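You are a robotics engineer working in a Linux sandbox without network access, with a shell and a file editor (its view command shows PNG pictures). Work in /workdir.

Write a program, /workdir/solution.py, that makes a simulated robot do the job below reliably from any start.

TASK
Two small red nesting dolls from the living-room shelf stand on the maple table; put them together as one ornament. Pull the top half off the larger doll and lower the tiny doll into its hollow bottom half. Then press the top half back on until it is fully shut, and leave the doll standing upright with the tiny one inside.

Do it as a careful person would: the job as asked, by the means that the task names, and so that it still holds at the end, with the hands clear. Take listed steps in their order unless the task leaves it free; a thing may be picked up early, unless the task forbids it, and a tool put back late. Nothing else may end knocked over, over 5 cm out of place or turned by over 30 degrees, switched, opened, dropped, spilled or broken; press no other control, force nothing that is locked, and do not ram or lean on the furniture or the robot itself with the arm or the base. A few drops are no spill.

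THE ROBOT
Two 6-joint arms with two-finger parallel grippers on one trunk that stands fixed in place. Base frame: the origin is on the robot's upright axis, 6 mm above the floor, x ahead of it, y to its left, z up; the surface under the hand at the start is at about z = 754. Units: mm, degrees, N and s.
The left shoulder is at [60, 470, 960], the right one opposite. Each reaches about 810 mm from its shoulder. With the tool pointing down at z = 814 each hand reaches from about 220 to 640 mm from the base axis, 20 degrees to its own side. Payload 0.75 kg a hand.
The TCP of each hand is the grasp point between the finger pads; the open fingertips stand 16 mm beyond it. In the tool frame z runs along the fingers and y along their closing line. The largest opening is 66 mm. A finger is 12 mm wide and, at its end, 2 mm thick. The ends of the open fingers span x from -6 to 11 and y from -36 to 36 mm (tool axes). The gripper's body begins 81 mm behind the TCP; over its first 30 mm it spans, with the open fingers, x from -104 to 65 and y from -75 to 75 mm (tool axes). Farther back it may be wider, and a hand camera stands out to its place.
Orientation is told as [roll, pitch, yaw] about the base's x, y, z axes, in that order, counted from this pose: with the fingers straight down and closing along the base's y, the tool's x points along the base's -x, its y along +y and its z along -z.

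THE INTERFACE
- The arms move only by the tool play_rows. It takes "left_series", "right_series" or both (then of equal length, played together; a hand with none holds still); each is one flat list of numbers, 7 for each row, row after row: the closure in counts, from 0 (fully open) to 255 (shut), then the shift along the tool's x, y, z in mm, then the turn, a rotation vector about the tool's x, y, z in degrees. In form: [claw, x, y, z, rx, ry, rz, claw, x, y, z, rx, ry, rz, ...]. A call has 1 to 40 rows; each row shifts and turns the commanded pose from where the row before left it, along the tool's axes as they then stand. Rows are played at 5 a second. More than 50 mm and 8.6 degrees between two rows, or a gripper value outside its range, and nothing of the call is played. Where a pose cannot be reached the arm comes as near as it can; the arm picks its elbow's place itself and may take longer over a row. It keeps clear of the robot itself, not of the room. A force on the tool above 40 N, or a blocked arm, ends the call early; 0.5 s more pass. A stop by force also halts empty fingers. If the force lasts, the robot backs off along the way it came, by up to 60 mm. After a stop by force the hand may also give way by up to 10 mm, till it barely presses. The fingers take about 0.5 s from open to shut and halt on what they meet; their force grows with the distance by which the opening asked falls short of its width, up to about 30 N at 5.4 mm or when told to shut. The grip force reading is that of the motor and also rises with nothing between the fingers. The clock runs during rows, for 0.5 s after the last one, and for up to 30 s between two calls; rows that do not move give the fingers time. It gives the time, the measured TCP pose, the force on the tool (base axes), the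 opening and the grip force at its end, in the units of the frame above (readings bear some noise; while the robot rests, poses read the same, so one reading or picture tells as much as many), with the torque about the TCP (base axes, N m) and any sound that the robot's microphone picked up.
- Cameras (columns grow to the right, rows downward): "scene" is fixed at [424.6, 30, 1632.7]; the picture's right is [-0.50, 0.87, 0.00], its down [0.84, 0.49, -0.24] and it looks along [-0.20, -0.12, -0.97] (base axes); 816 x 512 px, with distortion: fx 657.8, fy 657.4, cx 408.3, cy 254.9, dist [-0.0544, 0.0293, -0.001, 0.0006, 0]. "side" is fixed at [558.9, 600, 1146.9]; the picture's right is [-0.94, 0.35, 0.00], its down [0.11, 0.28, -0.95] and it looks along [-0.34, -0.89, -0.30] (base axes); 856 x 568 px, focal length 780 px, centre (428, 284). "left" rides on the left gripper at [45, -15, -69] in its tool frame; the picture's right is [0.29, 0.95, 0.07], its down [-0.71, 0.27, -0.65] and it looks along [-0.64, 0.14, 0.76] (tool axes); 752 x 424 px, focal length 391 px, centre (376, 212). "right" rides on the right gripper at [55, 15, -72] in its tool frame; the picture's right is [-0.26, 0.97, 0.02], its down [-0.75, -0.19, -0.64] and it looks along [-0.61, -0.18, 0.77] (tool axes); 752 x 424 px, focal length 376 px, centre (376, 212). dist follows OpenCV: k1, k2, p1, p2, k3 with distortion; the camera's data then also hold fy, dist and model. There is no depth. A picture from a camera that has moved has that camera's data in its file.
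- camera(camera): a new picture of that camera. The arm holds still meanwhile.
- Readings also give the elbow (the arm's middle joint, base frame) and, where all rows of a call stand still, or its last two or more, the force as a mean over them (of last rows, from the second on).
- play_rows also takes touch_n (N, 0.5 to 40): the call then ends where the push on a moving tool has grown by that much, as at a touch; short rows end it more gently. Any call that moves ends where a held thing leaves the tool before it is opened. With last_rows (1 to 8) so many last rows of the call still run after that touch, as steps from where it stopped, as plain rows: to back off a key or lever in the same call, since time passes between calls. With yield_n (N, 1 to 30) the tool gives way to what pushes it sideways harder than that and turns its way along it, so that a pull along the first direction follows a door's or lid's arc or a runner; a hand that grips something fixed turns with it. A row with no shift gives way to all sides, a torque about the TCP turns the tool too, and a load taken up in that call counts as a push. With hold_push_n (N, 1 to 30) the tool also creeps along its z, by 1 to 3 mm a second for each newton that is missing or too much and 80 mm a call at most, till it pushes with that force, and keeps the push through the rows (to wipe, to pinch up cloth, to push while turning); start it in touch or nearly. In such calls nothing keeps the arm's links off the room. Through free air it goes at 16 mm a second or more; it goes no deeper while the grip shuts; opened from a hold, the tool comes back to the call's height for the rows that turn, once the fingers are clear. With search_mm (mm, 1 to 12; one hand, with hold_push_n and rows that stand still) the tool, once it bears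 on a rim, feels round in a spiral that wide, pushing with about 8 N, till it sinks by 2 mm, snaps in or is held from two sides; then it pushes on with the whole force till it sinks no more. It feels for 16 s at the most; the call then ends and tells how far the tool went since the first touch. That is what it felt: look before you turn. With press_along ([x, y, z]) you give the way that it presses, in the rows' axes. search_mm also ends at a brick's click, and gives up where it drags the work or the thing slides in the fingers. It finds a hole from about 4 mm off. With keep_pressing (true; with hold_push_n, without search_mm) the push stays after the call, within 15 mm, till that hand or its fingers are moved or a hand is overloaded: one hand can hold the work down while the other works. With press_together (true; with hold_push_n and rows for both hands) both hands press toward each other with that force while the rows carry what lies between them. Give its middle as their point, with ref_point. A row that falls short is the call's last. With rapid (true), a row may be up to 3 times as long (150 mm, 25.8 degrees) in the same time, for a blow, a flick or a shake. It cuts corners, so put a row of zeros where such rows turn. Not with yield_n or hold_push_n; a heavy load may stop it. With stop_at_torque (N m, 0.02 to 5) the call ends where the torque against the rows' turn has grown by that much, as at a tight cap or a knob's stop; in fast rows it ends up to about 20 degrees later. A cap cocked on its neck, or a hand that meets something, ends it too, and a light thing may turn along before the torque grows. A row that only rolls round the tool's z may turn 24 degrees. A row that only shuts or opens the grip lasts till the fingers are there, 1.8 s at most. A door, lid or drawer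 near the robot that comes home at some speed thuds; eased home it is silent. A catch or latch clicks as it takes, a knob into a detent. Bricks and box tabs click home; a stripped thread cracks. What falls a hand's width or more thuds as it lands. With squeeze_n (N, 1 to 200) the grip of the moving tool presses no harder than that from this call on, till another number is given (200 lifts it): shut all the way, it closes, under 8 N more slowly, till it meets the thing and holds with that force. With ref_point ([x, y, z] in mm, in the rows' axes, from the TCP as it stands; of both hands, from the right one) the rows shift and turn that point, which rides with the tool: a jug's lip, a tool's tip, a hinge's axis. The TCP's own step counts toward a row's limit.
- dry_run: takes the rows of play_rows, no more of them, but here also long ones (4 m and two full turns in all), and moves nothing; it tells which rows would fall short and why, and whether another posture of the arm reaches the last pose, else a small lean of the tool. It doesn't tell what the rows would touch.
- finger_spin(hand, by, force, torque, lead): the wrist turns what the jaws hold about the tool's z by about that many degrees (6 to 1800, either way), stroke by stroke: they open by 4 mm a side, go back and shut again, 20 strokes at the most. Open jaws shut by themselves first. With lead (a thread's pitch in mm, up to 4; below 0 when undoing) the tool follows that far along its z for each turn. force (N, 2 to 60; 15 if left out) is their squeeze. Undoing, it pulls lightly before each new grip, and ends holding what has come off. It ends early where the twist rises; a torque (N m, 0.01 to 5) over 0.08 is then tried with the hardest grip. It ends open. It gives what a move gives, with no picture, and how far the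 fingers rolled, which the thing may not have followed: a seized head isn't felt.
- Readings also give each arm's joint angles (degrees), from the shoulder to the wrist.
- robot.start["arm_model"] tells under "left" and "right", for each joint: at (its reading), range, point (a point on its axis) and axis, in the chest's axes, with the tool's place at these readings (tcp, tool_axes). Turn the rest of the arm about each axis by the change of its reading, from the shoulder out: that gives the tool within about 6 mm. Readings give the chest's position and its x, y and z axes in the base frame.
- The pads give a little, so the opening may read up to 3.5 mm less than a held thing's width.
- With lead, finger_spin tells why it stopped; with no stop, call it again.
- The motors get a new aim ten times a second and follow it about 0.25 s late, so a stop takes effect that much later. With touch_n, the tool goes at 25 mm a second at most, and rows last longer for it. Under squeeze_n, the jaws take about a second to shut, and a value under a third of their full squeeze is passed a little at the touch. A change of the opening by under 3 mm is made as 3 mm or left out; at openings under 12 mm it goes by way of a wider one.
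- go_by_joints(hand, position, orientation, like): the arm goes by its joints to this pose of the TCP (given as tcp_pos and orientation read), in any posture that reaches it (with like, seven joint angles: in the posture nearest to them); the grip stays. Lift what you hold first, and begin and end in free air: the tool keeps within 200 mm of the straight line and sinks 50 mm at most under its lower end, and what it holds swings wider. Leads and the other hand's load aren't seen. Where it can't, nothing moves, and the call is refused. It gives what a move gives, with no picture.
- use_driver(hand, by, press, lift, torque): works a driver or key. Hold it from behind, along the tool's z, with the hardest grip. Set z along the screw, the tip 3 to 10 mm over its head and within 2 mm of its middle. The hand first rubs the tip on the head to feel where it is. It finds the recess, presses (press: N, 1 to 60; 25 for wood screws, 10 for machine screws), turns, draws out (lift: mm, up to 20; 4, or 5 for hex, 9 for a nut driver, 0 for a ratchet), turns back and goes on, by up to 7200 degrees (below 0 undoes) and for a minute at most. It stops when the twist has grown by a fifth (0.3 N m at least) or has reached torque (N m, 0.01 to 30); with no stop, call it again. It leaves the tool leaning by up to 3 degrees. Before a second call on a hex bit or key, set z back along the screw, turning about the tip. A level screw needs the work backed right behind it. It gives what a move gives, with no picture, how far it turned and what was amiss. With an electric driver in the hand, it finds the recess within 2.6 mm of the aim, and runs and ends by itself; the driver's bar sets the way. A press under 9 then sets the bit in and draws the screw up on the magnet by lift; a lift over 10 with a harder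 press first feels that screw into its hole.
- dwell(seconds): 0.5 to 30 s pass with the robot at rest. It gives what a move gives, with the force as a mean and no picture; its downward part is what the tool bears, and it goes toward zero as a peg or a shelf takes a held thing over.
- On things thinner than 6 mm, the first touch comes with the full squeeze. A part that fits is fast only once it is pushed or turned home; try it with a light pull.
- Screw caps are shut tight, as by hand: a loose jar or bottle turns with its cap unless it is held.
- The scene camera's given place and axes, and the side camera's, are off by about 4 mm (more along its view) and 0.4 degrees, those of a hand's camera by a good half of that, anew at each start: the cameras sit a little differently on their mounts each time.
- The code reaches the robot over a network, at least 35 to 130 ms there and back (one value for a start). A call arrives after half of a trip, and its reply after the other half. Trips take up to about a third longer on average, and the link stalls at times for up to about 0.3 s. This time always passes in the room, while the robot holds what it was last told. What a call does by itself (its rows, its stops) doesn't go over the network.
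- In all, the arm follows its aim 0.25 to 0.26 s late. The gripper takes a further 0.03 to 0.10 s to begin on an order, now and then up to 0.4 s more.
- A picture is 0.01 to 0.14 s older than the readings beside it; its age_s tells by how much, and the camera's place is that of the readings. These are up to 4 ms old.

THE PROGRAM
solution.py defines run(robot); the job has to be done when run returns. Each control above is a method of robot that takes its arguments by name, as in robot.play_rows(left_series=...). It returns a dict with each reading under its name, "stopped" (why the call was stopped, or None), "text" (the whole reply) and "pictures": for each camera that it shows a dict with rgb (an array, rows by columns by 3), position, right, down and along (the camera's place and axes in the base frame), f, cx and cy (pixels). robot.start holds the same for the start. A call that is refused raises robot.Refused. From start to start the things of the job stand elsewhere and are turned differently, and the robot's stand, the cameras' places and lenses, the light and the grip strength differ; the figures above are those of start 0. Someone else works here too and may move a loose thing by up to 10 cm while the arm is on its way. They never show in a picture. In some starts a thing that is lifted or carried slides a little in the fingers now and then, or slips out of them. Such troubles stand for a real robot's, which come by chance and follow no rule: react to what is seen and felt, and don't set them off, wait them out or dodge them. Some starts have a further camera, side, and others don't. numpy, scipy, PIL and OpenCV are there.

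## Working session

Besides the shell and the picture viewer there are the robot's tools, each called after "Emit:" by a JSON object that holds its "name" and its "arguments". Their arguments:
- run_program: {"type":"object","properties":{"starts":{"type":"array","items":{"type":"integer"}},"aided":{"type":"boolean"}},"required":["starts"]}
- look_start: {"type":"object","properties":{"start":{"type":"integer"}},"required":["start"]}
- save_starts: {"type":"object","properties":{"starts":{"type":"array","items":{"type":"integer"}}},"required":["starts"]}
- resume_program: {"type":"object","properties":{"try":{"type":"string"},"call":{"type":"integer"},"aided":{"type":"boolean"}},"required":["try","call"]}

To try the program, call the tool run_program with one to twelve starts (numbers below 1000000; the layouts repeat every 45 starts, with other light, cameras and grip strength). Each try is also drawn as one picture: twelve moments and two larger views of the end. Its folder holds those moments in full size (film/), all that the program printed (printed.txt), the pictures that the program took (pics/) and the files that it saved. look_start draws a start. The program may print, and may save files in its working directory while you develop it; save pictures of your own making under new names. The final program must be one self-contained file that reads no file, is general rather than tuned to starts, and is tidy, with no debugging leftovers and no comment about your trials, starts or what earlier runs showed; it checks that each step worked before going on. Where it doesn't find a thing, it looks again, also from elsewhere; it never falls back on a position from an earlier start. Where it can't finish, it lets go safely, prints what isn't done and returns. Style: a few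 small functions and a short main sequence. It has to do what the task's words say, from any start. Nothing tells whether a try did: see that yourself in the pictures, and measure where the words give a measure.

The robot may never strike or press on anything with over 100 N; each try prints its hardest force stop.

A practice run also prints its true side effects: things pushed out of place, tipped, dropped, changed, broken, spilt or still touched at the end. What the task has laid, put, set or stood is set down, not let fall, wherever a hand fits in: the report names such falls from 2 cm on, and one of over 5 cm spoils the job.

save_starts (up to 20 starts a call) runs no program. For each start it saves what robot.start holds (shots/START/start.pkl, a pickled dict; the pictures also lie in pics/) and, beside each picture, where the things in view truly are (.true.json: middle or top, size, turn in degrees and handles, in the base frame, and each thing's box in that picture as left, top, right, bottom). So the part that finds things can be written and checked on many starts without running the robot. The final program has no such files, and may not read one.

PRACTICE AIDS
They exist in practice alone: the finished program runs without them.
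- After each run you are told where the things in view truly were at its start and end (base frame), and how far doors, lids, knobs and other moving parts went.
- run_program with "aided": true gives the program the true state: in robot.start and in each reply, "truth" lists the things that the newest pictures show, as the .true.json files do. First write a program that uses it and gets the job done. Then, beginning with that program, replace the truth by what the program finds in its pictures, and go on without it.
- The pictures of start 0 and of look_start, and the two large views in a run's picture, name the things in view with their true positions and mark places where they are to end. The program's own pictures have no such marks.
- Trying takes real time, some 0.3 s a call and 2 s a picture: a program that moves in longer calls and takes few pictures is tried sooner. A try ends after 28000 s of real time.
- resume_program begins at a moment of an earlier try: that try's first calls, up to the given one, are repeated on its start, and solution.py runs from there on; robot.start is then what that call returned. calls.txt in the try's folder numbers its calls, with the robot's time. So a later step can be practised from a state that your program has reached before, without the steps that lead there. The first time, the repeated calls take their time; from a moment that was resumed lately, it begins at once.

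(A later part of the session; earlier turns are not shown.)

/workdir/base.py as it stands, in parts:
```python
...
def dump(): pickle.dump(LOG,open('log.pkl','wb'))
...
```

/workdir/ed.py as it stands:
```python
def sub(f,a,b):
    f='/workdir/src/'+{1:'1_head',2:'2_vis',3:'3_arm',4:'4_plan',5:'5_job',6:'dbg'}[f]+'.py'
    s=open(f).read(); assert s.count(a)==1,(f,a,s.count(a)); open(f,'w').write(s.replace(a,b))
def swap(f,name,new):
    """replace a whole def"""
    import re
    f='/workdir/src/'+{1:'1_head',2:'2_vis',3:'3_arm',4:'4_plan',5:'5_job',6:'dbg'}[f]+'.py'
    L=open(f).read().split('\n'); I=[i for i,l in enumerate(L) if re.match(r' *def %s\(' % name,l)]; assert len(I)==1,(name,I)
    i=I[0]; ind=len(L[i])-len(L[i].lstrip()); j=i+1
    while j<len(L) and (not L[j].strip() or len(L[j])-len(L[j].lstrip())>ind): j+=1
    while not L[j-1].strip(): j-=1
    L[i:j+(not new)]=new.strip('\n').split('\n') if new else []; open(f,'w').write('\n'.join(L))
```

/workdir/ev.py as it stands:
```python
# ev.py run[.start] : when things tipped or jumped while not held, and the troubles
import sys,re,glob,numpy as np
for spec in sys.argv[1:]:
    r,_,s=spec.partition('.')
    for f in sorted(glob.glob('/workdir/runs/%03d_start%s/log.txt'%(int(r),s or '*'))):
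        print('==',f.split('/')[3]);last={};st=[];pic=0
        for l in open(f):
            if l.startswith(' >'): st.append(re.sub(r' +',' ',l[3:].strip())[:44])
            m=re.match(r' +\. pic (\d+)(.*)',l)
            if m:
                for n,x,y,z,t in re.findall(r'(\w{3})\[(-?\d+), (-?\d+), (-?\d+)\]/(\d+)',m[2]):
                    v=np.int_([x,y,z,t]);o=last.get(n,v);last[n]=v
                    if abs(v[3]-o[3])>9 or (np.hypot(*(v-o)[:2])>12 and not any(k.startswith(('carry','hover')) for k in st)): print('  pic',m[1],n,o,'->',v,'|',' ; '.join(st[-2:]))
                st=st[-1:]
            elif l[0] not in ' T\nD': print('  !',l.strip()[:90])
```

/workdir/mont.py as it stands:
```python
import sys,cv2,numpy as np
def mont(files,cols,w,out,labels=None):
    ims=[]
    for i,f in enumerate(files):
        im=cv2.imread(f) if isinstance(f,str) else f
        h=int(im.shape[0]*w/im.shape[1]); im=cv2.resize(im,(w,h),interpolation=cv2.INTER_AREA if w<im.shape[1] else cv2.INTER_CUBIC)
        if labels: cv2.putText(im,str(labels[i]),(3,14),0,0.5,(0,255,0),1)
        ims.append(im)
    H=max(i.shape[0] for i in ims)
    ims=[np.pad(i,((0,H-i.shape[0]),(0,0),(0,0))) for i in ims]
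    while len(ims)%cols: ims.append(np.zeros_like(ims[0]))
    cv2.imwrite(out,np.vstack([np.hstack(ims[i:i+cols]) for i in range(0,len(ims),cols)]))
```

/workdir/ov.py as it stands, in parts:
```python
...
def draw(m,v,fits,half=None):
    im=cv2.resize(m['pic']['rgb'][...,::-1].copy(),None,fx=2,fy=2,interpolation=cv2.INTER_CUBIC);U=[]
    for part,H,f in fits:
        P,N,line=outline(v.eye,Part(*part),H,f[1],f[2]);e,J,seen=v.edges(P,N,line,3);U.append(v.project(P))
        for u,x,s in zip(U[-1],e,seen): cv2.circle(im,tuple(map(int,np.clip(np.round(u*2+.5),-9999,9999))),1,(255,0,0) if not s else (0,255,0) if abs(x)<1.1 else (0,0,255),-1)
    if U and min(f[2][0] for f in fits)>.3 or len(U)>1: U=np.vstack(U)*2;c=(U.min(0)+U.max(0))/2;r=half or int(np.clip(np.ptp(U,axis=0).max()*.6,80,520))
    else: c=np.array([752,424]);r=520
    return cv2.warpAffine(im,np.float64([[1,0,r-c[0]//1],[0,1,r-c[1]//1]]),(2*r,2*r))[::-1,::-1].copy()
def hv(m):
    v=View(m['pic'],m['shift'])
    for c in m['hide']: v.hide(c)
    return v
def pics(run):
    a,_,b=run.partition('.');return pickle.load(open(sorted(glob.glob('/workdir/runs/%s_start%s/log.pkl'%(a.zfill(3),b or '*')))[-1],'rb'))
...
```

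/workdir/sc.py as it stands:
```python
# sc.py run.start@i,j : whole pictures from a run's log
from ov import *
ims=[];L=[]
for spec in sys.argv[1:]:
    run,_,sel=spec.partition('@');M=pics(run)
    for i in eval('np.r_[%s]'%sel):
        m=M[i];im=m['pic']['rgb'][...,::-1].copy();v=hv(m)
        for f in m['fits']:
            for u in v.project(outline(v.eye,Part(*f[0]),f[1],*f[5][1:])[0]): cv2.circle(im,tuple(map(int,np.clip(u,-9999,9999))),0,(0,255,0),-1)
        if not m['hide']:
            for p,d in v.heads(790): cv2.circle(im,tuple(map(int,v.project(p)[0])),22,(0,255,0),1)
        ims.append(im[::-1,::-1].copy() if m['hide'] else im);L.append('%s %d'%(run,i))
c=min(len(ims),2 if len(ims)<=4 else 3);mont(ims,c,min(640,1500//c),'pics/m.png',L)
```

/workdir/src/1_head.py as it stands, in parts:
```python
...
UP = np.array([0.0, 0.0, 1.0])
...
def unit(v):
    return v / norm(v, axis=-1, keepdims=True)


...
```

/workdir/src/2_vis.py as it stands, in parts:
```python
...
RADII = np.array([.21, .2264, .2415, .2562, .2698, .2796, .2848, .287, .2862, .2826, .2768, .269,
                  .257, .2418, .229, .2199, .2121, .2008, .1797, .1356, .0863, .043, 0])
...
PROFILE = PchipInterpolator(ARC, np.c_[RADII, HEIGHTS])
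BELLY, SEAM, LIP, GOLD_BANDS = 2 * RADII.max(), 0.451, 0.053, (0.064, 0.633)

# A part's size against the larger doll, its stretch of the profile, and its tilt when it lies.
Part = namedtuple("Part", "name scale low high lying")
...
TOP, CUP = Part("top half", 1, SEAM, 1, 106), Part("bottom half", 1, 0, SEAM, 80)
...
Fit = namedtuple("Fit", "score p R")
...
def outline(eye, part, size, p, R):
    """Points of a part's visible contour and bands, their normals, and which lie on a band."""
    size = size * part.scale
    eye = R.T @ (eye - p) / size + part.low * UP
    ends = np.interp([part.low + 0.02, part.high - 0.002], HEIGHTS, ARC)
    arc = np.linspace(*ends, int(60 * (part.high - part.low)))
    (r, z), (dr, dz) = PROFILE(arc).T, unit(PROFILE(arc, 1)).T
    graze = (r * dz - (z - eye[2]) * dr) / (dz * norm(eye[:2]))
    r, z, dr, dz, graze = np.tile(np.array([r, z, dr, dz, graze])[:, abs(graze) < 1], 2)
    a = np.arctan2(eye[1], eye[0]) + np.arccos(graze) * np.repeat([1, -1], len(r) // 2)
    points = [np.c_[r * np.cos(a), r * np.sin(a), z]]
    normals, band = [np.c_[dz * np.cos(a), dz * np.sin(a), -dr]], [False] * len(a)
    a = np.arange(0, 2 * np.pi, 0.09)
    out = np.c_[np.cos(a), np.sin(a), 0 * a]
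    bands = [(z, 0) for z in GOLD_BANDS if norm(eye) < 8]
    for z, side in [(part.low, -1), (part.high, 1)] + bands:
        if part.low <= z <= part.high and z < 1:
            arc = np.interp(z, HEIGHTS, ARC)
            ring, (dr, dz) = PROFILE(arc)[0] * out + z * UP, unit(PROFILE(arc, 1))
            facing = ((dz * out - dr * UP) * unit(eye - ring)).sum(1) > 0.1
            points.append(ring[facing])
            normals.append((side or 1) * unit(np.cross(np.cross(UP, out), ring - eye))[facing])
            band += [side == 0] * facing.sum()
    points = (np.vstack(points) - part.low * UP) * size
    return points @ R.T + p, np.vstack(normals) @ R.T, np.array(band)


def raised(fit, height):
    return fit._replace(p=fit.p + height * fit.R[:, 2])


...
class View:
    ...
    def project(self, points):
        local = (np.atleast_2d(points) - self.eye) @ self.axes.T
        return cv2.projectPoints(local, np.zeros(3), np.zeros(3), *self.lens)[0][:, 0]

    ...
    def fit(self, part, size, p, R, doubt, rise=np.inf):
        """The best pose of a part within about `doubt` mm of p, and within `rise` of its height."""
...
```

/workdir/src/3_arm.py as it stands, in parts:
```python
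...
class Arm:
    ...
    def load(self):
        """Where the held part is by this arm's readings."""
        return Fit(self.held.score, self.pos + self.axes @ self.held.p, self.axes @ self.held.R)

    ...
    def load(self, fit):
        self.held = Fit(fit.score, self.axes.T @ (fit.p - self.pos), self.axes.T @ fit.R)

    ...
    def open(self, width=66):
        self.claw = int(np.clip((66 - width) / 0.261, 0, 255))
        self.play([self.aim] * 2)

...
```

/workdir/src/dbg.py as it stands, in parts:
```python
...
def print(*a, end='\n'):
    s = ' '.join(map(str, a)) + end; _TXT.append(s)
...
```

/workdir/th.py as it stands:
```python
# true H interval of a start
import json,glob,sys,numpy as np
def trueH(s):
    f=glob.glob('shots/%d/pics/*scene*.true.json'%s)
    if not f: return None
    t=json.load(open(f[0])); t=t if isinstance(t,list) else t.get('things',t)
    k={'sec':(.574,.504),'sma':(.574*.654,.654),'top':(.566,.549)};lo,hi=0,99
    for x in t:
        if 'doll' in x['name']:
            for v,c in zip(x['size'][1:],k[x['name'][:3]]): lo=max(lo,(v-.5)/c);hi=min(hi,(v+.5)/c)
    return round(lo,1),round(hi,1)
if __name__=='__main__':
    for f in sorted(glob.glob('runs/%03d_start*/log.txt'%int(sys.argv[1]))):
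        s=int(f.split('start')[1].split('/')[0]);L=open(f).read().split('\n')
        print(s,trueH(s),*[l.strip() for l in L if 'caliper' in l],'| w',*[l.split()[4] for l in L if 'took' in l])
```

```bash
cd /workdir && python3 th.py 35; python3 ev.py 35.1 35.7 35.8 | head -40; ./L 35.1 'take left' 50 | cut -c1-130
```

```text
0 (59.9, 59.2) caliper left 33.5 H 59.6 [-3.3  0.2 11.3] | w 31.9 32.2 19.8 31.9
1 (50.6, 51.2) caliper left 26.6 H 47.6 [ 8.9 -1.2 -5.4] | w
39 (55.8, 56.5) caliper right 31.8 H 56.6 [0.1 0.3 7.6] | w 29.7 31.2 19.2 30.0
4 (53.1, 53.7) caliper right 29.3 H 52.3 [3.2 0.6 1.5] | w 28.5 28.9 16.7 27.7
7 (52.1, 51.9) caliper right 26.6 H 47.6 [ 8.6  0.6 -5.8] | w
8 (57.4, 58.4) caliper right 32.8 H 58.4 [-2.1  0.1  9.4] | w 31.0 31.9 19.0 31.0 30.7 30.6 30.5 30.8 30.6
== 035_start1
  pic 4 sma [468 -21 777   0] -> [448  27 777   0] | take left larger doll [511.7 -62.3 760.0] -7
  ! the left arm was stopped: stopped in row 2 (left hand): the held thing left the tool; the 
  pic 10 sec [511 -57 773   0] -> [ 499 -341  776   94] | take left larger doll [511.7 -62.3 760.0] -7 ; recover
  pic 10 top [511 -57 798   0] -> [ 516 -324  774   94] | take left larger doll [511.7 -62.3 760.0] -7 ; recover
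  ! the larger doll is not where it was
  ! the larger doll is not where it was
  ! the larger doll is not where it was
  ! the larger doll is not where it was
  ! the larger doll is not where it was
  ! not done
== 035_start7
  ! the right hand has no good hold of the larger doll
  pic 11 sec [501  91 777   0] -> [509 113 777   0] | take right larger doll [508.5 94.8 760.0] 70 ; recover
  pic 11 top [501  91 802   0] -> [509 113 802   0] | take right larger doll [508.5 94.8 760.0] 70 ; recover
  ! the left hand has no good hold of the larger doll
  pic 18 sec [509 113 777   0] -> [522 114 777   0] | take left larger doll [516.9 115.9 760.0] 0 ; recover
  pic 18 top [509 113 802   0] -> [522 114 802   0] | take left larger doll [516.9 115.9 760.0] 0 ; recover
  ! the left hand has no good hold of the larger doll
  pic 26 sec [522 114 777   0] -> [535 117 777   0] | take left larger doll [530.3 116.1 760.0] 15 ; recover
  pic 26 top [522 114 802   0] -> [535 117 802   0] | take left larger doll [530.3 116.1 760.0] 15 ; recover
  ! the left arm was stopped: stopped in row 1 (left hand): the held thing left the tool; the 
  pic 33 sec [535 117 777   0] -> [551 119 777   0] | take left larger doll [542.8 119.8 760.0] 0 ; recover
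  pic 33 top [535 117 802   0] -> [551 119 802   0] | take left larger doll [542.8 119.8 760.0] 0 ; recover
  ! the left hand has no good hold of the larger doll
  pic 40 sec [551 119 777   0] -> [563 124 778   4] | take left larger doll [559.6 122.1 760.0] 15 ; recover
  pic 40 top [551 119 802   0] -> [565 124 802   4] | take left larger doll [559.6 122.1 760.0] 15 ; recover
  ! the left hand has no good hold of the larger doll
  ! not done
== 035_start8
  ! the top half could not be centred over the bottom half
  pic 73 sec [437 -28 769   4] -> [442 -16 773  61] | carry [430.1 -65.6 754.1] 75 47.3 ; hover 19 2.5
  pic 73 sma [437 -30 778   4] -> [441  -6 776  71] | carry [430.1 -65.6 754.1] 75 47.3 ; hover 19 2.5
  ! neither hand sees the top half at the bottom half
  ! neither hand sees the top half at the bottom half
  ! neither hand sees the top half at the bottom half
  ! neither hand sees the top half at the bottom half
  ! neither hand sees the top half at the bottom half
  ! not done
 > take left larger doll [511.7 -62.3 760.0] -75
 . l 2.0 [275.0 93.3 1063.9] w 66.1 F [0 0 0]
 . l 7.0 [491.9 13.2 855.2] w 66.1 F [-21 18 0]
 . pic 3 sec[508,-58,773]/0 sma[468,-21,777]/0 top[508,-58,798]/0
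 . fit larger doll 0.79 [512.8 -65.9 739.8] moved [1.1 -3.6 -20.2] tilt [1.7 0.0] H 55.5
 . l 8.6 [492.1 12.8 855.1] w 49.0 F [-21 20 0]
 . l 11.6 [501.3 -29.6 787.2] w 49.0 F [4 -4 5]
 . pic 4 sec[508,-58,773]/0 sma[448,27,777]/0 top[508,-58,798]/0
 . fit larger doll 0.80 [507.0 -69.2 750.0] moved [-5.8 -3.3 10.2] tilt [1.9 0.5] H 55.5
 . l 14.0 [503.5 -65.5 776.7] w 49.0 F [-21 20 7]
 . l 15.0 [506.1 -66.8 779.6] w 49.0 F [4 -5 -2]
 . pic 5 sec[508,-58,773]/0 sma[448,27,777]/0 top[508,-58,798]/0
 . fit larger doll 0.72 [508.4 -65.3 751.4] moved [1.4 3.8 1.4] tilt [1.8 0.2] H 55.5
 . l 16.5 [507.3 -62.9 776.6] w 49.0 F [1 -1 4]
 . l 17.5 [506.8 -62.6 775.2] w 49.0 F [1 0 1]
 . l 18.6 [508.3 -64.2 778.1] w 49.0 F [1 1 0]
 . l 19.6 [508.4 -64.4 778.3] w 49.0 F [4 -4 -1]
 . l 20.6 [509.1 -64.2 777.9] w 49.0 F [12 -9 -3]
 . l 21.6 [506.8 -62.6 775.7] w 49.0 F [-12 12 2]
 . l 22.6 [506.5 -62.9 775.6] w 49.0 F [-2 4 0]
 . l 23.6 [507.7 -63.1 776.0] w 49.0 F [1 0 0]
 . pic 6 sec[508,-58,773]/0 sma[448,27,777]/0 top[508,-58,798]/0
 . fit larger doll 0.73 [508.6 -65.8 751.5] moved [0.2 -0.5 0.1] tilt [1.9 0.2] H 55.5
 . l 26.3 [508.1 -63.4 776.3] w 26.6 F [0 -1 0]
 . pic 7 sec[510,-57,773]/0 sma[448,27,777]/0 top[510,-57,798]/0
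 . fit larger doll 0.69 [504.3 -53.5 757.3] moved [-4.3 12.3 5.8] tilt [1.4 0.1] H 47.6
 caliper left 26.6 H 47.6 [8.9 -1.2 -5.4]
 . l 28.0 [508.1 -63.4 776.4] w 44.5 F [0 -1 -2]
 . pic 8 sec[511,-57,773]/0 sma[448,27,777]/0 top[511,-57,798]/0
 . fit larger doll 0.68 [504.2 -53.3 757.3] moved [-4.3 12.5 5.8] tilt [1.7 0.2] H 47.6
 . l 29.5 [508.1 -63.4 776.4] w 44.5 F [1 -1 -2]
 . l 31.1 [505.1 -51.2 798.3] w 44.5 F [20 -19 -10]
 . l 32.1 [503.5 -51.0 797.9] w 44.5 F [-5 5 -2]
 . l 33.1 [503.5 -51.0 797.9] w 44.5 F [-6 5 -2]
 . l 34.1 [502.7 -50.9 797.8] w 44.5 F [-11 9 -1]
 . l 35.2 [502.7 -50.9 797.8] w 44.5 F [-11 8 -2]
 . l 36.2 [503.6 -51.4 800.6] w 44.5 F [-13 11 0]
 . l 37.3 [503.2 -50.0 798.3] w 44.5 F [-4 5 0]
 . l 38.2 [503.1 -50.6 798.7] w 44.5 F [0 1 -1]
 . pic 9 sec[511,-57,773]/0 sma[448,27,777]/0 top[511,-57,798]/0
 . fit larger doll 0.81 [503.6 -52.4 758.1] moved [-0.7 1.0 0.8] tilt [1.8 0.6] H 47.6
 . l 40.7 [503.9 -52.0 799.6] w 25.8 F [-2 2 1]
 . l 41.9 [504.0 -51.7 799.5] w 0.0 F [-2 2 1]
the left arm was stopped: stopped in row 2 (left hand): the held thing left the tool; the commanded pose is now the measured one
 > recover
 . pic 10 sec[499,-341,776]/94 sma[448,27,777]/0 top[516,-324,774]/94
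 . l 43.7 [503.8 -52.2 799.9] w 15.1 F [2 -3 1]
 . l 46.1 [500.5 -33.8 832.7] w 15.1 F [11 -11 -7]
 . l 47.9 [497.9 -17.0 877.1] w 15.1 F [18 -16 -7]
 . l 48.9 [498.7 -17.5 890.4] w 15.1 F [-3 1 -9]
```

```bash
cd /workdir && ./L 35.8 'pull' | head -48 | sed 's/sma\[[^ ]* //' | cut -c1-170
```

```text
 > pull
 HEARD pop 74.0
 H [1.2 0.1 18.7] [0 -1] 0.44 0.61 W [0.7 -0.7 12.2] [1 2] 0.85 0.30 = [1.2 0.1 18.7] sec[436,-27,768]/0 top[436,-26,813]/1
 survey [298 -125 16] [996 398 33] tin [298 -124]
 > set_down [358.9 -77.9 760.0] 75
 > carry [362.4 -73.1 754.0] 75 48
 > find tiny doll
 survey [343 -73 25] [298 -125 16] [996 398 33] top [343 -73] tin [298 -125]
 > take right tiny doll [298.4 -125.0 760.0] 80
 took H 58.4 w 19.0 bias [15.5 5.0 -2.8]
 > bring 17
 > carry [428.0 -65.5 752.3] 75 43.3
 H [-14.2 -39.7 9.5] [-2 1] 0.67 0.62 W [-18.3 -46.5 14.5] [-3 0] 0.73 0.47 = [-15.0 -39.6 9.8] sec[436,-26,768]/0 top[356,-71,770]/0
 > hover 8 1.5
 H [0.1 1.8 17.5] [1 0] 0.53 0.60 W [-0.1 0.4 17.8] [1 0] 0.81 0.00 = [0.1 1.8 17.5] sec[436,-26,768]/0 top[356,-71,770]/0
 H [-1.4 0.1 8.2] [2 2] 0.57 0.61 W [-0.8 -0.2 8.2] [0 2] 0.81 0.17 = [-1.4 0.1 8.2] sec[436,-26,768]/0 top[356,-71,770]/0
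 sink room 12.3 short -0.4
 > find top half
 survey [343 -73 24] [996 398 32] top [343 -73]
 > take right top half [343.1 -73.5 760.0] 75
 took H 58.4 w 31.0 bias [21.0 2.8 -3.3]
 > bring 21
 > carry [429.6 -66.3 754.2] 75 47.3
 H [-12.1 -43.7 18.3] [-1 1] 0.65 0.61 W [-18.9 -51.7 23.8] [-1 0] 0.75 0.68 = [-13.7 -41.2 18.7] sec[437,-26,768]/0 top[424,-66,812]/1
 > hover 19 2.5
 H [3.5 -3.1 23.4] [-1 1] 0.44 0.57 W [-2.6 -2.6 24.1] [0 1] 0.75 0.20 = [3.5 -3.1 23.4] sec[437,-26,768]/0 top[437,-24,815]/1
 H [-5.1 6.0 14.3] [2 1] 0.52 0.55 W [-4.9 5.6 14.5] [1 1] 0.78 0.61 = [-4.9 5.6 14.4] sec[437,-26,768]/0 top[432,-21,810]/2
 H [4.1 -6.8 23.7] [-1 0] 0.47 0.57 W [-7.4 -13.5 29.3] [0 0] 0.79 0.30 = [4.1 -6.8 23.7] sec[437,-26,768]/0 top[437,-27,815]/1
 H [-5.6 6.7 14.1] [1 0] 0.47 0.55 W [-5.4 6.5 14.1] [0 0] 0.76 0.59 = [-5.5 6.4 14.1] sec[437,-26,768]/0 top[431,-20,809]/0
 H [4.1 -7.1 23.3] [-1 -1] 0.46 0.59 W [-5.4 -12.5 22.6] [0 -1] 0.82 0.24 = [4.1 -7.1 23.3] sec[437,-26,768]/0 top[437,-28,815]/0
 H [-4.4 6.9 13.7] [1 0] 0.46 0.56 W [-4.4 7.0 13.9] [1 0] 0.73 0.54 = [-4.4 6.9 13.8] sec[437,-26,768]/0 top[432,-20,809]/0
 H [2.3 -5.6 21.1] [-3 -1] 0.44 0.60 W [-5.7 -9.0 24.7] [-2 -1] 0.74 0.34 = [2.3 -5.6 21.1] sec[437,-26,768]/0 top[436,-27,814]/2
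 H [-1.1 2.1 17.5] [0 0] 0.44 0.57 W [-2.8 4.9 15.6] [1 1] 0.70 0.40 = [-2.5 4.9 16.2] sec[437,-26,768]/0 top[434,-22,811]/1
 H [3.7 -5.7 23.2] [-1 -1] 0.42 0.59 W [-7.2 -13.5 29.7] [-1 0] 0.81 0.26 = [3.7 -5.7 23.2] sec[437,-26,768]/0 top[437,-26,815]/0
 H [-3.7 6.6 16.0] [1 1] 0.50 0.56 W [-3.7 6.6 15.7] [0 0] 0.74 0.35 = [-3.7 6.6 15.9] sec[437,-26,768]/0 top[433,-20,811]/1
the top half could not be centred over the bottom half
 > recover
 survey [996 398 33]
 > set_down [358.9 -77.9 760.0] 75
 > carry [379.9 -75.1 756.7] 75 48
 > find top half
 survey [359 -75 25] top [358 -75]
 > take right top half [358.9 -75.3 760.0] 75
 took H 58.4 w 30.7 bias [20.1 2.1 -3.6]
 > bring 21
 > carry [430.1 -65.6 754.1] 75 47.3
 H [-15.3 -51.8 29.7] [-2 1] 0.28 0.54 W [-20.1 -51.8 24.8] [-1 0] 0.76 0.64 = [-20.1 -51.8 24.8] sec[437,-28,769]/4 top[424,-64,811]/1
 > hover 19 2.5
```

```bash
cd /workdir && ./L 35.8 'bring 21' 24 | grep -v '\. [lr] ' | cut -c1-110; python3 sc.py 35.8@17,18,39,40,41,42
```

```text
 > bring 21
 > carry [429.6 -66.3 754.2] 75 47.3
 . pic 41 sec[437,-26,768]/0 sma[436,-28,777]/0 top[424,-66,812]/1
 . pic 42 sec[437,-26,768]/0 sma[436,-28,777]/0 top[424,-66,812]/1
 . fit top half 0.75 [428.4 -67.3 798.0] moved [0.2 -0.3 -0.3] tilt [-0.2 2.1] H 58.4
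 . held [11.8 0.3 17.3] [-0.5 0.9] 31.0
 . fit bottom half 0.68 [444.6 -14.8 747.8] moved [4.6 12.9 -6.4] tilt [0.7 2.2] H 58.4
 . fit top half 0.65 [419.5 -70.0 792.0] moved [6.3 8.6 -5.0] tilt [1.0 0.1] H 58.4
 H [-12.1 -43.7 18.3] [-1 1] 0.65 0.61 W [-18.9 -51.7 23.8] [-1 0] 0.75 0.68 = [-13.7 -41.2 18.7] sec[437,-26,
 > hover 19 2.5
 . pic 43 sec[437,-26,768]/0 sma[436,-28,777]/0 top[437,-24,815]/1
 . pic 44 sec[437,-26,768]/0 sma[436,-28,777]/0 top[437,-24,815]/1
 . fit top half 0.75 [441.3 -25.2 800.0] moved [-0.0 0.4 -0.0] tilt [-0.0 2.6] H 58.4
 . held [11.5 0.4 17.6] [-0.3 1.5] 31.0
 . fit bottom half 0.20 [442.3 -22.2 749.5] moved [1.9 3.5 -3.3] tilt [0.3 1.8] H 58.4
 . fit top half 0.44 [435.1 -29.5 798.6] moved [3.8 -4.0 2.5] tilt [0.7 -0.5] H 58.4
 H [3.5 -3.1 23.4] [-1 1] 0.44 0.57 W [-2.6 -2.6 24.1] [0 1] 0.75 0.20 = [3.5 -3.1 23.4] sec[437,-26,768]/0 sm
 . pic 45 sec[437,-26,768]/0 sma[436,-28,777]/0 top[432,-21,810]/2
```

View /workdir/pics/m.png

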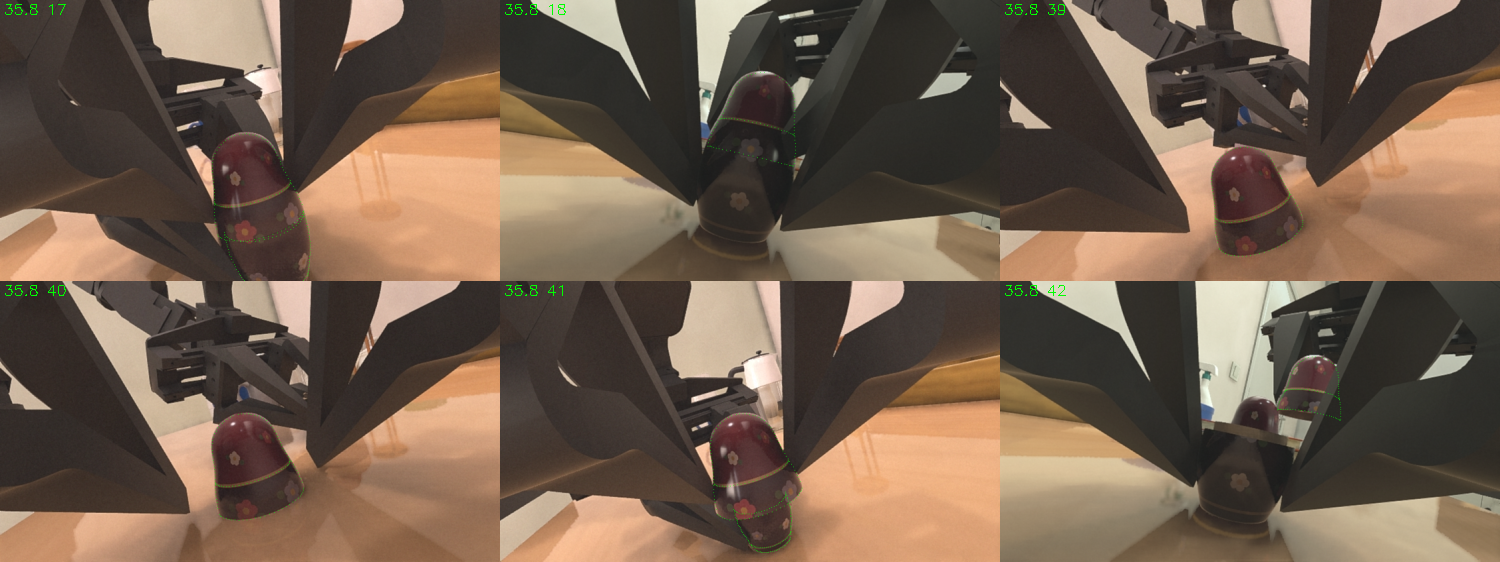

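```bash
cd /workdir && python3 sc.py 35.8@45,46,47,48,31,32
```

```text
(no output)
```

View /workdir/pics/m.png

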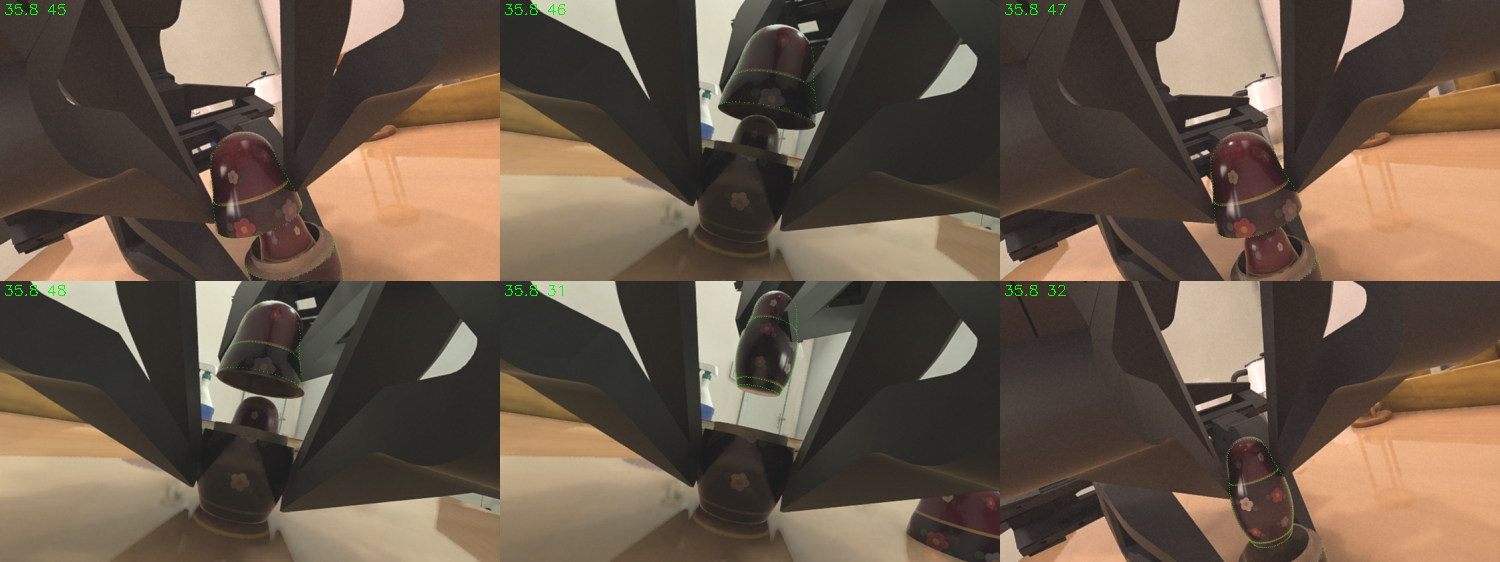

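```bash
cd /workdir && cat > t_rim.py <<'E'
from ov import *
rs=np.arange(.16,.30,.005);print('   ',*['%3d'%(r*1000+.5) for r in rs])
for run in '34.1 34.3 35.0 35.4 35.8 35.39'.split():
    A=[]
    for m in pics(run):
        for f in m['fits']:
            if f[0][0]=='bottom half' and f[5][0]>.58 and m['fits'][0][0][0]=='tiny doll':
                v=hv(m);H=f[1];_,p,R=f[5];e=R.T@(v.eye-p);a0=np.arctan2(e[1],e[0])
                for name,a in (('near',np.linspace(-.6,.6,12)),('side',np.r_[np.linspace(1.3,1.9,6),-np.linspace(1.3,1.9,6)]),('far ',np.pi+np.linspace(-.6,.6,12))):
                    a=a+a0
                    prof=[np.median(map_coordinates(v.light,v.project(p+H*np.c_[r*np.cos(a),r*np.sin(a),0*a+SEAM+LIP]@R.T).T[::-1],order=1)) for r in rs]
                    A.append(name+' '.join('%3d'%x for x in prof))
    print(run);print('\n'.join(A[-3:]))
E
python3 t_rim.py; python3 ov.py 34.1@27 35.0@30:36 | head; grep -n 'pic\|fit' runs/035_start4/log.txt | sed -n '45,75p' | cut -c1-60
```

```text
    160 165 170 175 180 185 190 195 200 205 210 215 220 225 230 235 240 245 250 255 260 265 270 275 280 285 290 295
34.1
near 83  92 101 107 115 120 124 126 126 121 116 109 105 102 100  97  95  94  93  93  93  93  93  94  95  96  98 100
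side 55  55  56  56  57  58  58  58  58  58  59  60  61  61  62  64  67  72  76  79  83  86  87  87  87  88  88  90
far  61  61  61  61  61  60  60  60  60  60  60  60  59  59  59  59  59  59  60  62  62  62  64  65  66  66  66  67
34.3
near 45  44  44  44  45  45  45  46  54  71 100 114 120 118 116 113 112 110 109 108 107 105 103 102 101 102 100 102
side 47  47  48  49  50  51  52  53  54  55  58  67  82 104 113 117 109 112 121 125 127 127 126 124 127 126 129 130
far  56  56  56  57  58  57  58  59  59  59  60  59  59  59  59  59  59  59  59  58  57  57  57  57  58  59  59  60
35.0

35.4
near 44  45  45  45  44  44  44  46  54  69  79  87  94  99 102 101 101 100  98  97  95  94  92  91  90  90  90  91
side 48  49  49  49  50  51  52  52  54  54  55  57  61  71  84  85  90  89  86  85  85  89  94  96 101 101 103 108
far  58  57  56  54  52  50  48  48  48  48  49  49  50  50  50  50  50  50  50  50  49  49  49  50  50  50  50  53
35.8

35.39
near 40  40  40  40  40  39  39  40  46  60  76  87  89  90  89  89  89  88  88  87  86  85  83  82  81  80  80  79
side 45  45  45  44  44  45  45  46  46  46  46  48  54  66  73  76  73  71  66  64  62  65  66  66  69  65  70  93
far  42  43  42  42  42  42  43  42  43  43  44  43  43  44  44  44  44  44  44  43  43  43  43  42  42  42  43  43
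81:      . fit larger doll 0.70 [450.2  13.8 760.6] moved [1
84:      . pic 12 sec[440, 9, 766]/1 sma[458, -85, 770]/0 to
85:      . fit larger doll 0.61 [450.5  14.7 758.3] moved [ 
88:      . pic 13 sec[440, 9, 766]/1 sma[458, -85, 770]/0 to
89:      . fit larger doll 0.58 [450.6  14.9 758.4] moved [0
94:      . pic 14 sec[441, 9, 766]/0 sma[458, -85, 770]/0 to
95:      . fit larger doll 0.55 [451.3  13.0 758.7] moved [ 
96:      . pic 15 sec[441, 9, 766]/0 sma[458, -85, 770]/0 to
97:      . fit top half 0.72 [436.9   8.7 775.8] moved [-1.9
99:      . pic 16 sec[441, 9, 766]/0 sma[458, -85, 770]/0 to
100:      . pic 17 sec[441, 9, 766]/0 sma[458, -85, 770]/0 t
101:      . fit top half 0.72 [436.8   8.5 775.7] moved [-0.
103:      . fit bottom half 0.60 [438.4  11.5 750.9] moved [
104:      . fit top half 0.49 [450.6  11.5 782.7] moved [ 1.
111:      . pic 18 sec[442, 8, 766]/0 sma[458, -85, 770]/0 t
112:      . pic 19 sec[442, 8, 766]/0 sma[458, -85, 770]/0 t
113:      . fit top half 0.86 [438.0   9.5 792.0] moved [0.9
115:      . fit bottom half 0.58 [440.0   9.9 751.1] moved [
116:      . fit top half 0.50 [451.6  10.7 799.7] moved [ 3.
118:      . pic 20 sec[442, 8, 766]/0 sma[458, -85, 770]/0 t
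124:      . pic 21 sec[442, 8, 766]/0 sma[458, -85, 770]/0 t
125:      . fit top half 0.97 [514.5 -34.3 798.8] moved [-0.
136:      . pic 22 sec[442, 8, 766]/0 sma[458, -85, 770]/0 t
141:      . pic 23 sec[442, 8, 766]/0 sma[458, -85, 770]/0 t
142:      . fit tiny doll 0.76 [457.5 -85.9 751.8] moved [ 3
145:      . pic 24 sec[442, 8, 766]/0 sma[458, -85, 770]/0 t
146:      . fit tiny doll 0.88 [455.2 -84.9 752.0] moved [-2
148:      . pic 25 sec[442, 8, 766]/0 sma[458, -85, 770]/0 t
149:      . fit tiny doll 0.87 [455.0 -84.8 751.8] moved [-0
152:      . pic 26 sec[442, 8, 766]/0 sma[458, -85, 770]/0 t
153:      . fit tiny doll 0.83 [455.0 -84.6 752.0] moved [-0
```

```bash
cd /workdir && python3 - <<'E'
from ed import *
sub(2,"""    points = (np.vstack(points) - part.low * UP) * size
""","""    if part == CUP and eye[2] > 1:
        points.append(MOUTH_RADIUS * out + MOUTH_HEIGHT * UP)
        normals.append(out)
        band += [False] * len(out)
    points = (np.vstack(points) - part.low * UP) * size
""")
sub(2,"GOLD_BANDS = 2 * RADII.max(), 0.451, 0.053, (0.064, 0.633)\n","GOLD_BANDS = 2 * RADII.max(), 0.451, 0.053, (0.064, 0.633)\nMOUTH_RADIUS, MOUTH_HEIGHT = 0.222, 0.51\n")
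sub(2,"        normals.append(out)\n","        normals.append(unit(np.cross(points[-1] - eye, np.cross(UP, out))))\n")
E
cat > t_cup.py <<'E'
from ov import *
from multiprocessing import Pool
np.set_printoptions(precision=1,suppress=True,floatmode='fixed')
def one(run):
    out=[]
    for n,m in enumerate(pics(run)):
        F=m['fits']
        if len(F)==2 and F[1][0][0]=='bottom half':
            T={x['name'][:3]:x for x in m['truth'] if 'doll' in x['name']};H=F[0][1]
            k='sma' if F[0][0][0]=='tiny doll' else 'top'
            if k not in T or 'sec' not in T or T['sec']['tilt']>6: continue
            true=np.array(T[k]['centre'])-(0.327 if k=='sma' else .2745)*H*UP-np.array(T['sec']['centre'])-(SEAM-.252)*H*UP
            v=hv(m);load=Fit(*F[0][5]);old=Fit(*F[1][5]);new=v.fit(CUP,H,F[1][2],F[1][3],max(F[1][4],10))
            s=old.R.T@unit(load.p-v.eye);r=[]
            for f in (old,new):
                e=f.R.T@(load.p-raised(f,SEAM*H).p)-true;r+=[f.score,e@s,norm(e-(e@s)*s)]
            out.append((run,n,k,norm(true[:2]),true[2],*r))
    return out
if __name__=='__main__':
    R=sum(Pool(8).map(one,sys.argv[1:]),[]);pickle.dump(R,open('/tmp/cup.pkl','wb'))
    for run in sys.argv[1:]:
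      for name,sel in (('far',lambda r:r[3]>20),('tiny',lambda r:r[3]<20 and r[2]=='sma'),('high',lambda r:r[3]<20 and r[2]=='top' and r[4]>10),('low',lambda r:r[3]<20 and r[2]=='top' and r[4]<=10)):
        A=np.array([r[5:] for r in R if r[0]==run and sel(r)])
        if len(A): print(run,name,len(A),*['| s %.2f-%.2f d %.1f±%.1f x %.1f/%.1f'%(A[:,i].min(),A[:,i].max(),A[:,i+1].mean(),A[:,i+1].std(),A[:,i+2].mean(),A[:,i+2].max()) for i in (0,3)])
E
nproc; time python3 t_cup.py 34.1 34.3 35.0 35.4 35.8 35.39
```

```text
2
34.1 far 1 | s 0.61-0.61 d -5.6±0.0 x 1.9/1.9 | s 0.65-0.65 d -0.6±0.0 x 1.4/1.4
34.1 tiny 2 | s 0.14-0.18 d 5.5±4.6 x 7.8/9.3 | s 0.63-0.71 d 0.6±0.1 x 1.1/1.3
34.1 high 1 | s 0.58-0.58 d -0.2±0.0 x 1.2/1.2 | s 0.63-0.63 d 0.9±0.0 x 1.4/1.4
34.1 low 1 | s 0.58-0.58 d -3.0±0.0 x 0.5/0.5 | s 0.47-0.47 d -2.8±0.0 x 0.5/0.5
34.3 far 2 | s 0.50-0.63 d -5.8±0.2 x 2.4/3.6 | s 0.54-0.59 d -3.6±0.2 x 2.2/3.2
34.3 tiny 3 | s 0.13-0.64 d -3.0±4.5 x 1.6/1.9 | s 0.52-0.80 d -0.2±0.3 x 1.9/2.5
34.3 high 4 | s 0.50-0.59 d -0.6±0.3 x 1.4/1.4 | s 0.64-0.77 d -0.8±0.5 x 1.2/1.4
34.3 low 6 | s 0.48-0.51 d -4.4±2.1 x 2.0/2.5 | s 0.36-0.49 d -4.2±2.1 x 2.0/2.5
35.0 far 2 | s 0.30-0.43 d 2.1±5.7 x 2.8/3.6 | s 0.20-0.25 d -5.4±13.2 x 3.2/4.6
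35.0 tiny 3 | s 0.08-0.12 d -3.6±12.3 x 6.6/7.4 | s 0.12-0.23 d -1.0±0.8 x 0.4/0.5
35.0 high 4 | s 0.19-0.26 d -2.0±13.3 x 7.6/13.2 | s 0.18-0.49 d -1.6±0.3 x 0.5/0.9
35.0 low 6 | s 0.31-0.54 d -2.9±3.4 x 1.2/2.0 | s 0.22-0.35 d 0.2±5.5 x 1.3/2.3
35.4 far 2 | s 0.73-0.76 d -0.7±0.3 x 0.9/1.0 | s 0.75-0.77 d -0.4±0.6 x 0.9/1.0
35.4 tiny 2 | s 0.23-0.58 d 0.4±1.6 x 2.7/4.2 | s 0.64-0.69 d 1.0±0.3 x 0.6/0.7
35.4 high 3 | s 0.58-0.64 d -1.5±0.3 x 0.7/0.8 | s 0.62-0.64 d 0.8±0.3 x 0.5/0.7
35.4 low 6 | s 0.57-0.68 d -2.9±0.7 x 0.6/1.0 | s 0.47-0.58 d -3.0±0.7 x 0.6/1.0
35.8 far 3 | s 0.47-0.68 d -14.7±4.4 x 2.4/2.8 | s 0.31-0.44 d -14.8±4.5 x 2.4/2.7
35.8 tiny 2 | s 0.00-0.17 d 0.5±0.8 x 1.3/1.5 | s 0.22-0.32 d 1.7±2.5 x 1.0/1.1
35.8 high 11 | s 0.20-0.61 d -5.5±7.2 x 2.4/5.4 | s 0.43-0.64 d 1.4±0.9 x 0.6/1.2
35.8 low 1 | s 0.41-0.41 d -9.3±0.0 x 2.2/2.2 | s 0.35-0.35 d 3.0±0.0 x 4.9/4.9
35.39 far 2 | s 0.66-0.68 d 0.1±5.0 x 1.2/1.7 | s 0.59-0.65 d -0.2±4.5 x 1.2/1.8
35.39 tiny 2 | s 0.60-0.65 d -0.2±0.1 x 1.2/1.3 | s 0.77-0.84 d 0.2±0.2 x 1.0/1.1
35.39 high 4 | s 0.58-0.63 d -1.1±1.1 x 1.0/1.2 | s 0.56-0.68 d -0.4±0.8 x 0.9/1.0
35.39 low 17 | s 0.52-0.62 d -0.4±1.5 x 1.0/1.5 | s 0.46-0.59 d -0.6±1.5 x 0.9/1.5
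real	0m14.711s
user	0m25.599s
sys	0m1.143s
```

```bash
cd /workdir && cat > ovc.py <<'E'
from ov import *
ims=[];L=[]
for spec in sys.argv[1:]:
    run,_,sel=spec.partition('@');M=pics(run)
    for i in eval('np.r_[%s]'%sel):
        m=M[i];F=m['fits'];v=hv(m);H=F[0][1];new=v.fit(CUP,H,F[1][2],F[1][3],max(F[1][4],10))
        ims.append(draw(m,v,[(CUP,H,new)]*2));L.append('%s %d %.2f'%(run,i,new.score))
c=min(len(ims),4);mont(ims,c,min(500,1560//c),'pics/m.png',L)
E
python3 -c "
import pickle
for r in pickle.load(open('/tmp/cup.pkl','rb')):
    if r[0] in('35.0',) or r[0]=='35.8' and r[3]>20: print(*[round(x,2) if not isinstance(x,str) else x for x in r])"
```

```text
35.0 17 top 0.0 -0.21 0.31 -7.35 2.05 0.22 10.83 2.27
35.0 19 top 1.41 14.79 0.25 8.11 6.66 0.49 -1.49 0.14
35.0 34 sma 42.72 16.66 0.3 7.8 1.92 0.2 7.83 1.84
35.0 36 sma 2.24 17.66 0.09 -12.74 7.1 0.12 -2.03 0.33
35.0 38 sma 1.0 7.66 0.12 -11.93 5.27 0.23 -0.49 0.31
35.0 40 sma 1.0 8.66 0.08 13.84 7.35 0.19 -0.35 0.52
35.0 49 top 40.5 19.79 0.43 -3.68 3.59 0.25 -18.56 4.65
35.0 51 top 2.0 23.79 0.19 14.03 13.17 0.18 -2.11 0.14
35.0 53 top 0.0 17.79 0.26 -12.93 4.34 0.42 -1.35 0.86
35.0 55 top 0.0 17.79 0.21 -17.23 6.26 0.4 -1.51 0.79
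35.0 57 top 2.24 4.79 0.54 -1.16 0.78 0.35 -1.18 0.77
35.0 59 top 1.0 5.79 0.45 -0.83 0.44 0.3 -0.8 0.45
35.0 61 top 0.0 2.79 0.44 -3.3 1.25 0.28 -3.35 1.23
35.0 63 top 1.41 0.79 0.36 -6.81 1.8 0.23 -6.57 1.82
35.0 65 top 0.0 -0.21 0.35 2.09 1.1 0.22 2.2 1.07
35.8 28 sma 42.38 9.3 0.47 -9.15 1.8 0.31 -9.39 1.78
35.8 41 top 42.06 16.37 0.68 -14.83 2.61 0.44 -14.63 2.74
35.8 71 top 38.28 14.37 0.64 -20.03 2.76 0.43 -20.44 2.75
```

```bash
cd /workdir && python3 ovc.py 35.0@34,38,49,53,57,63 35.8@28,41
```

```text
(no output)
```

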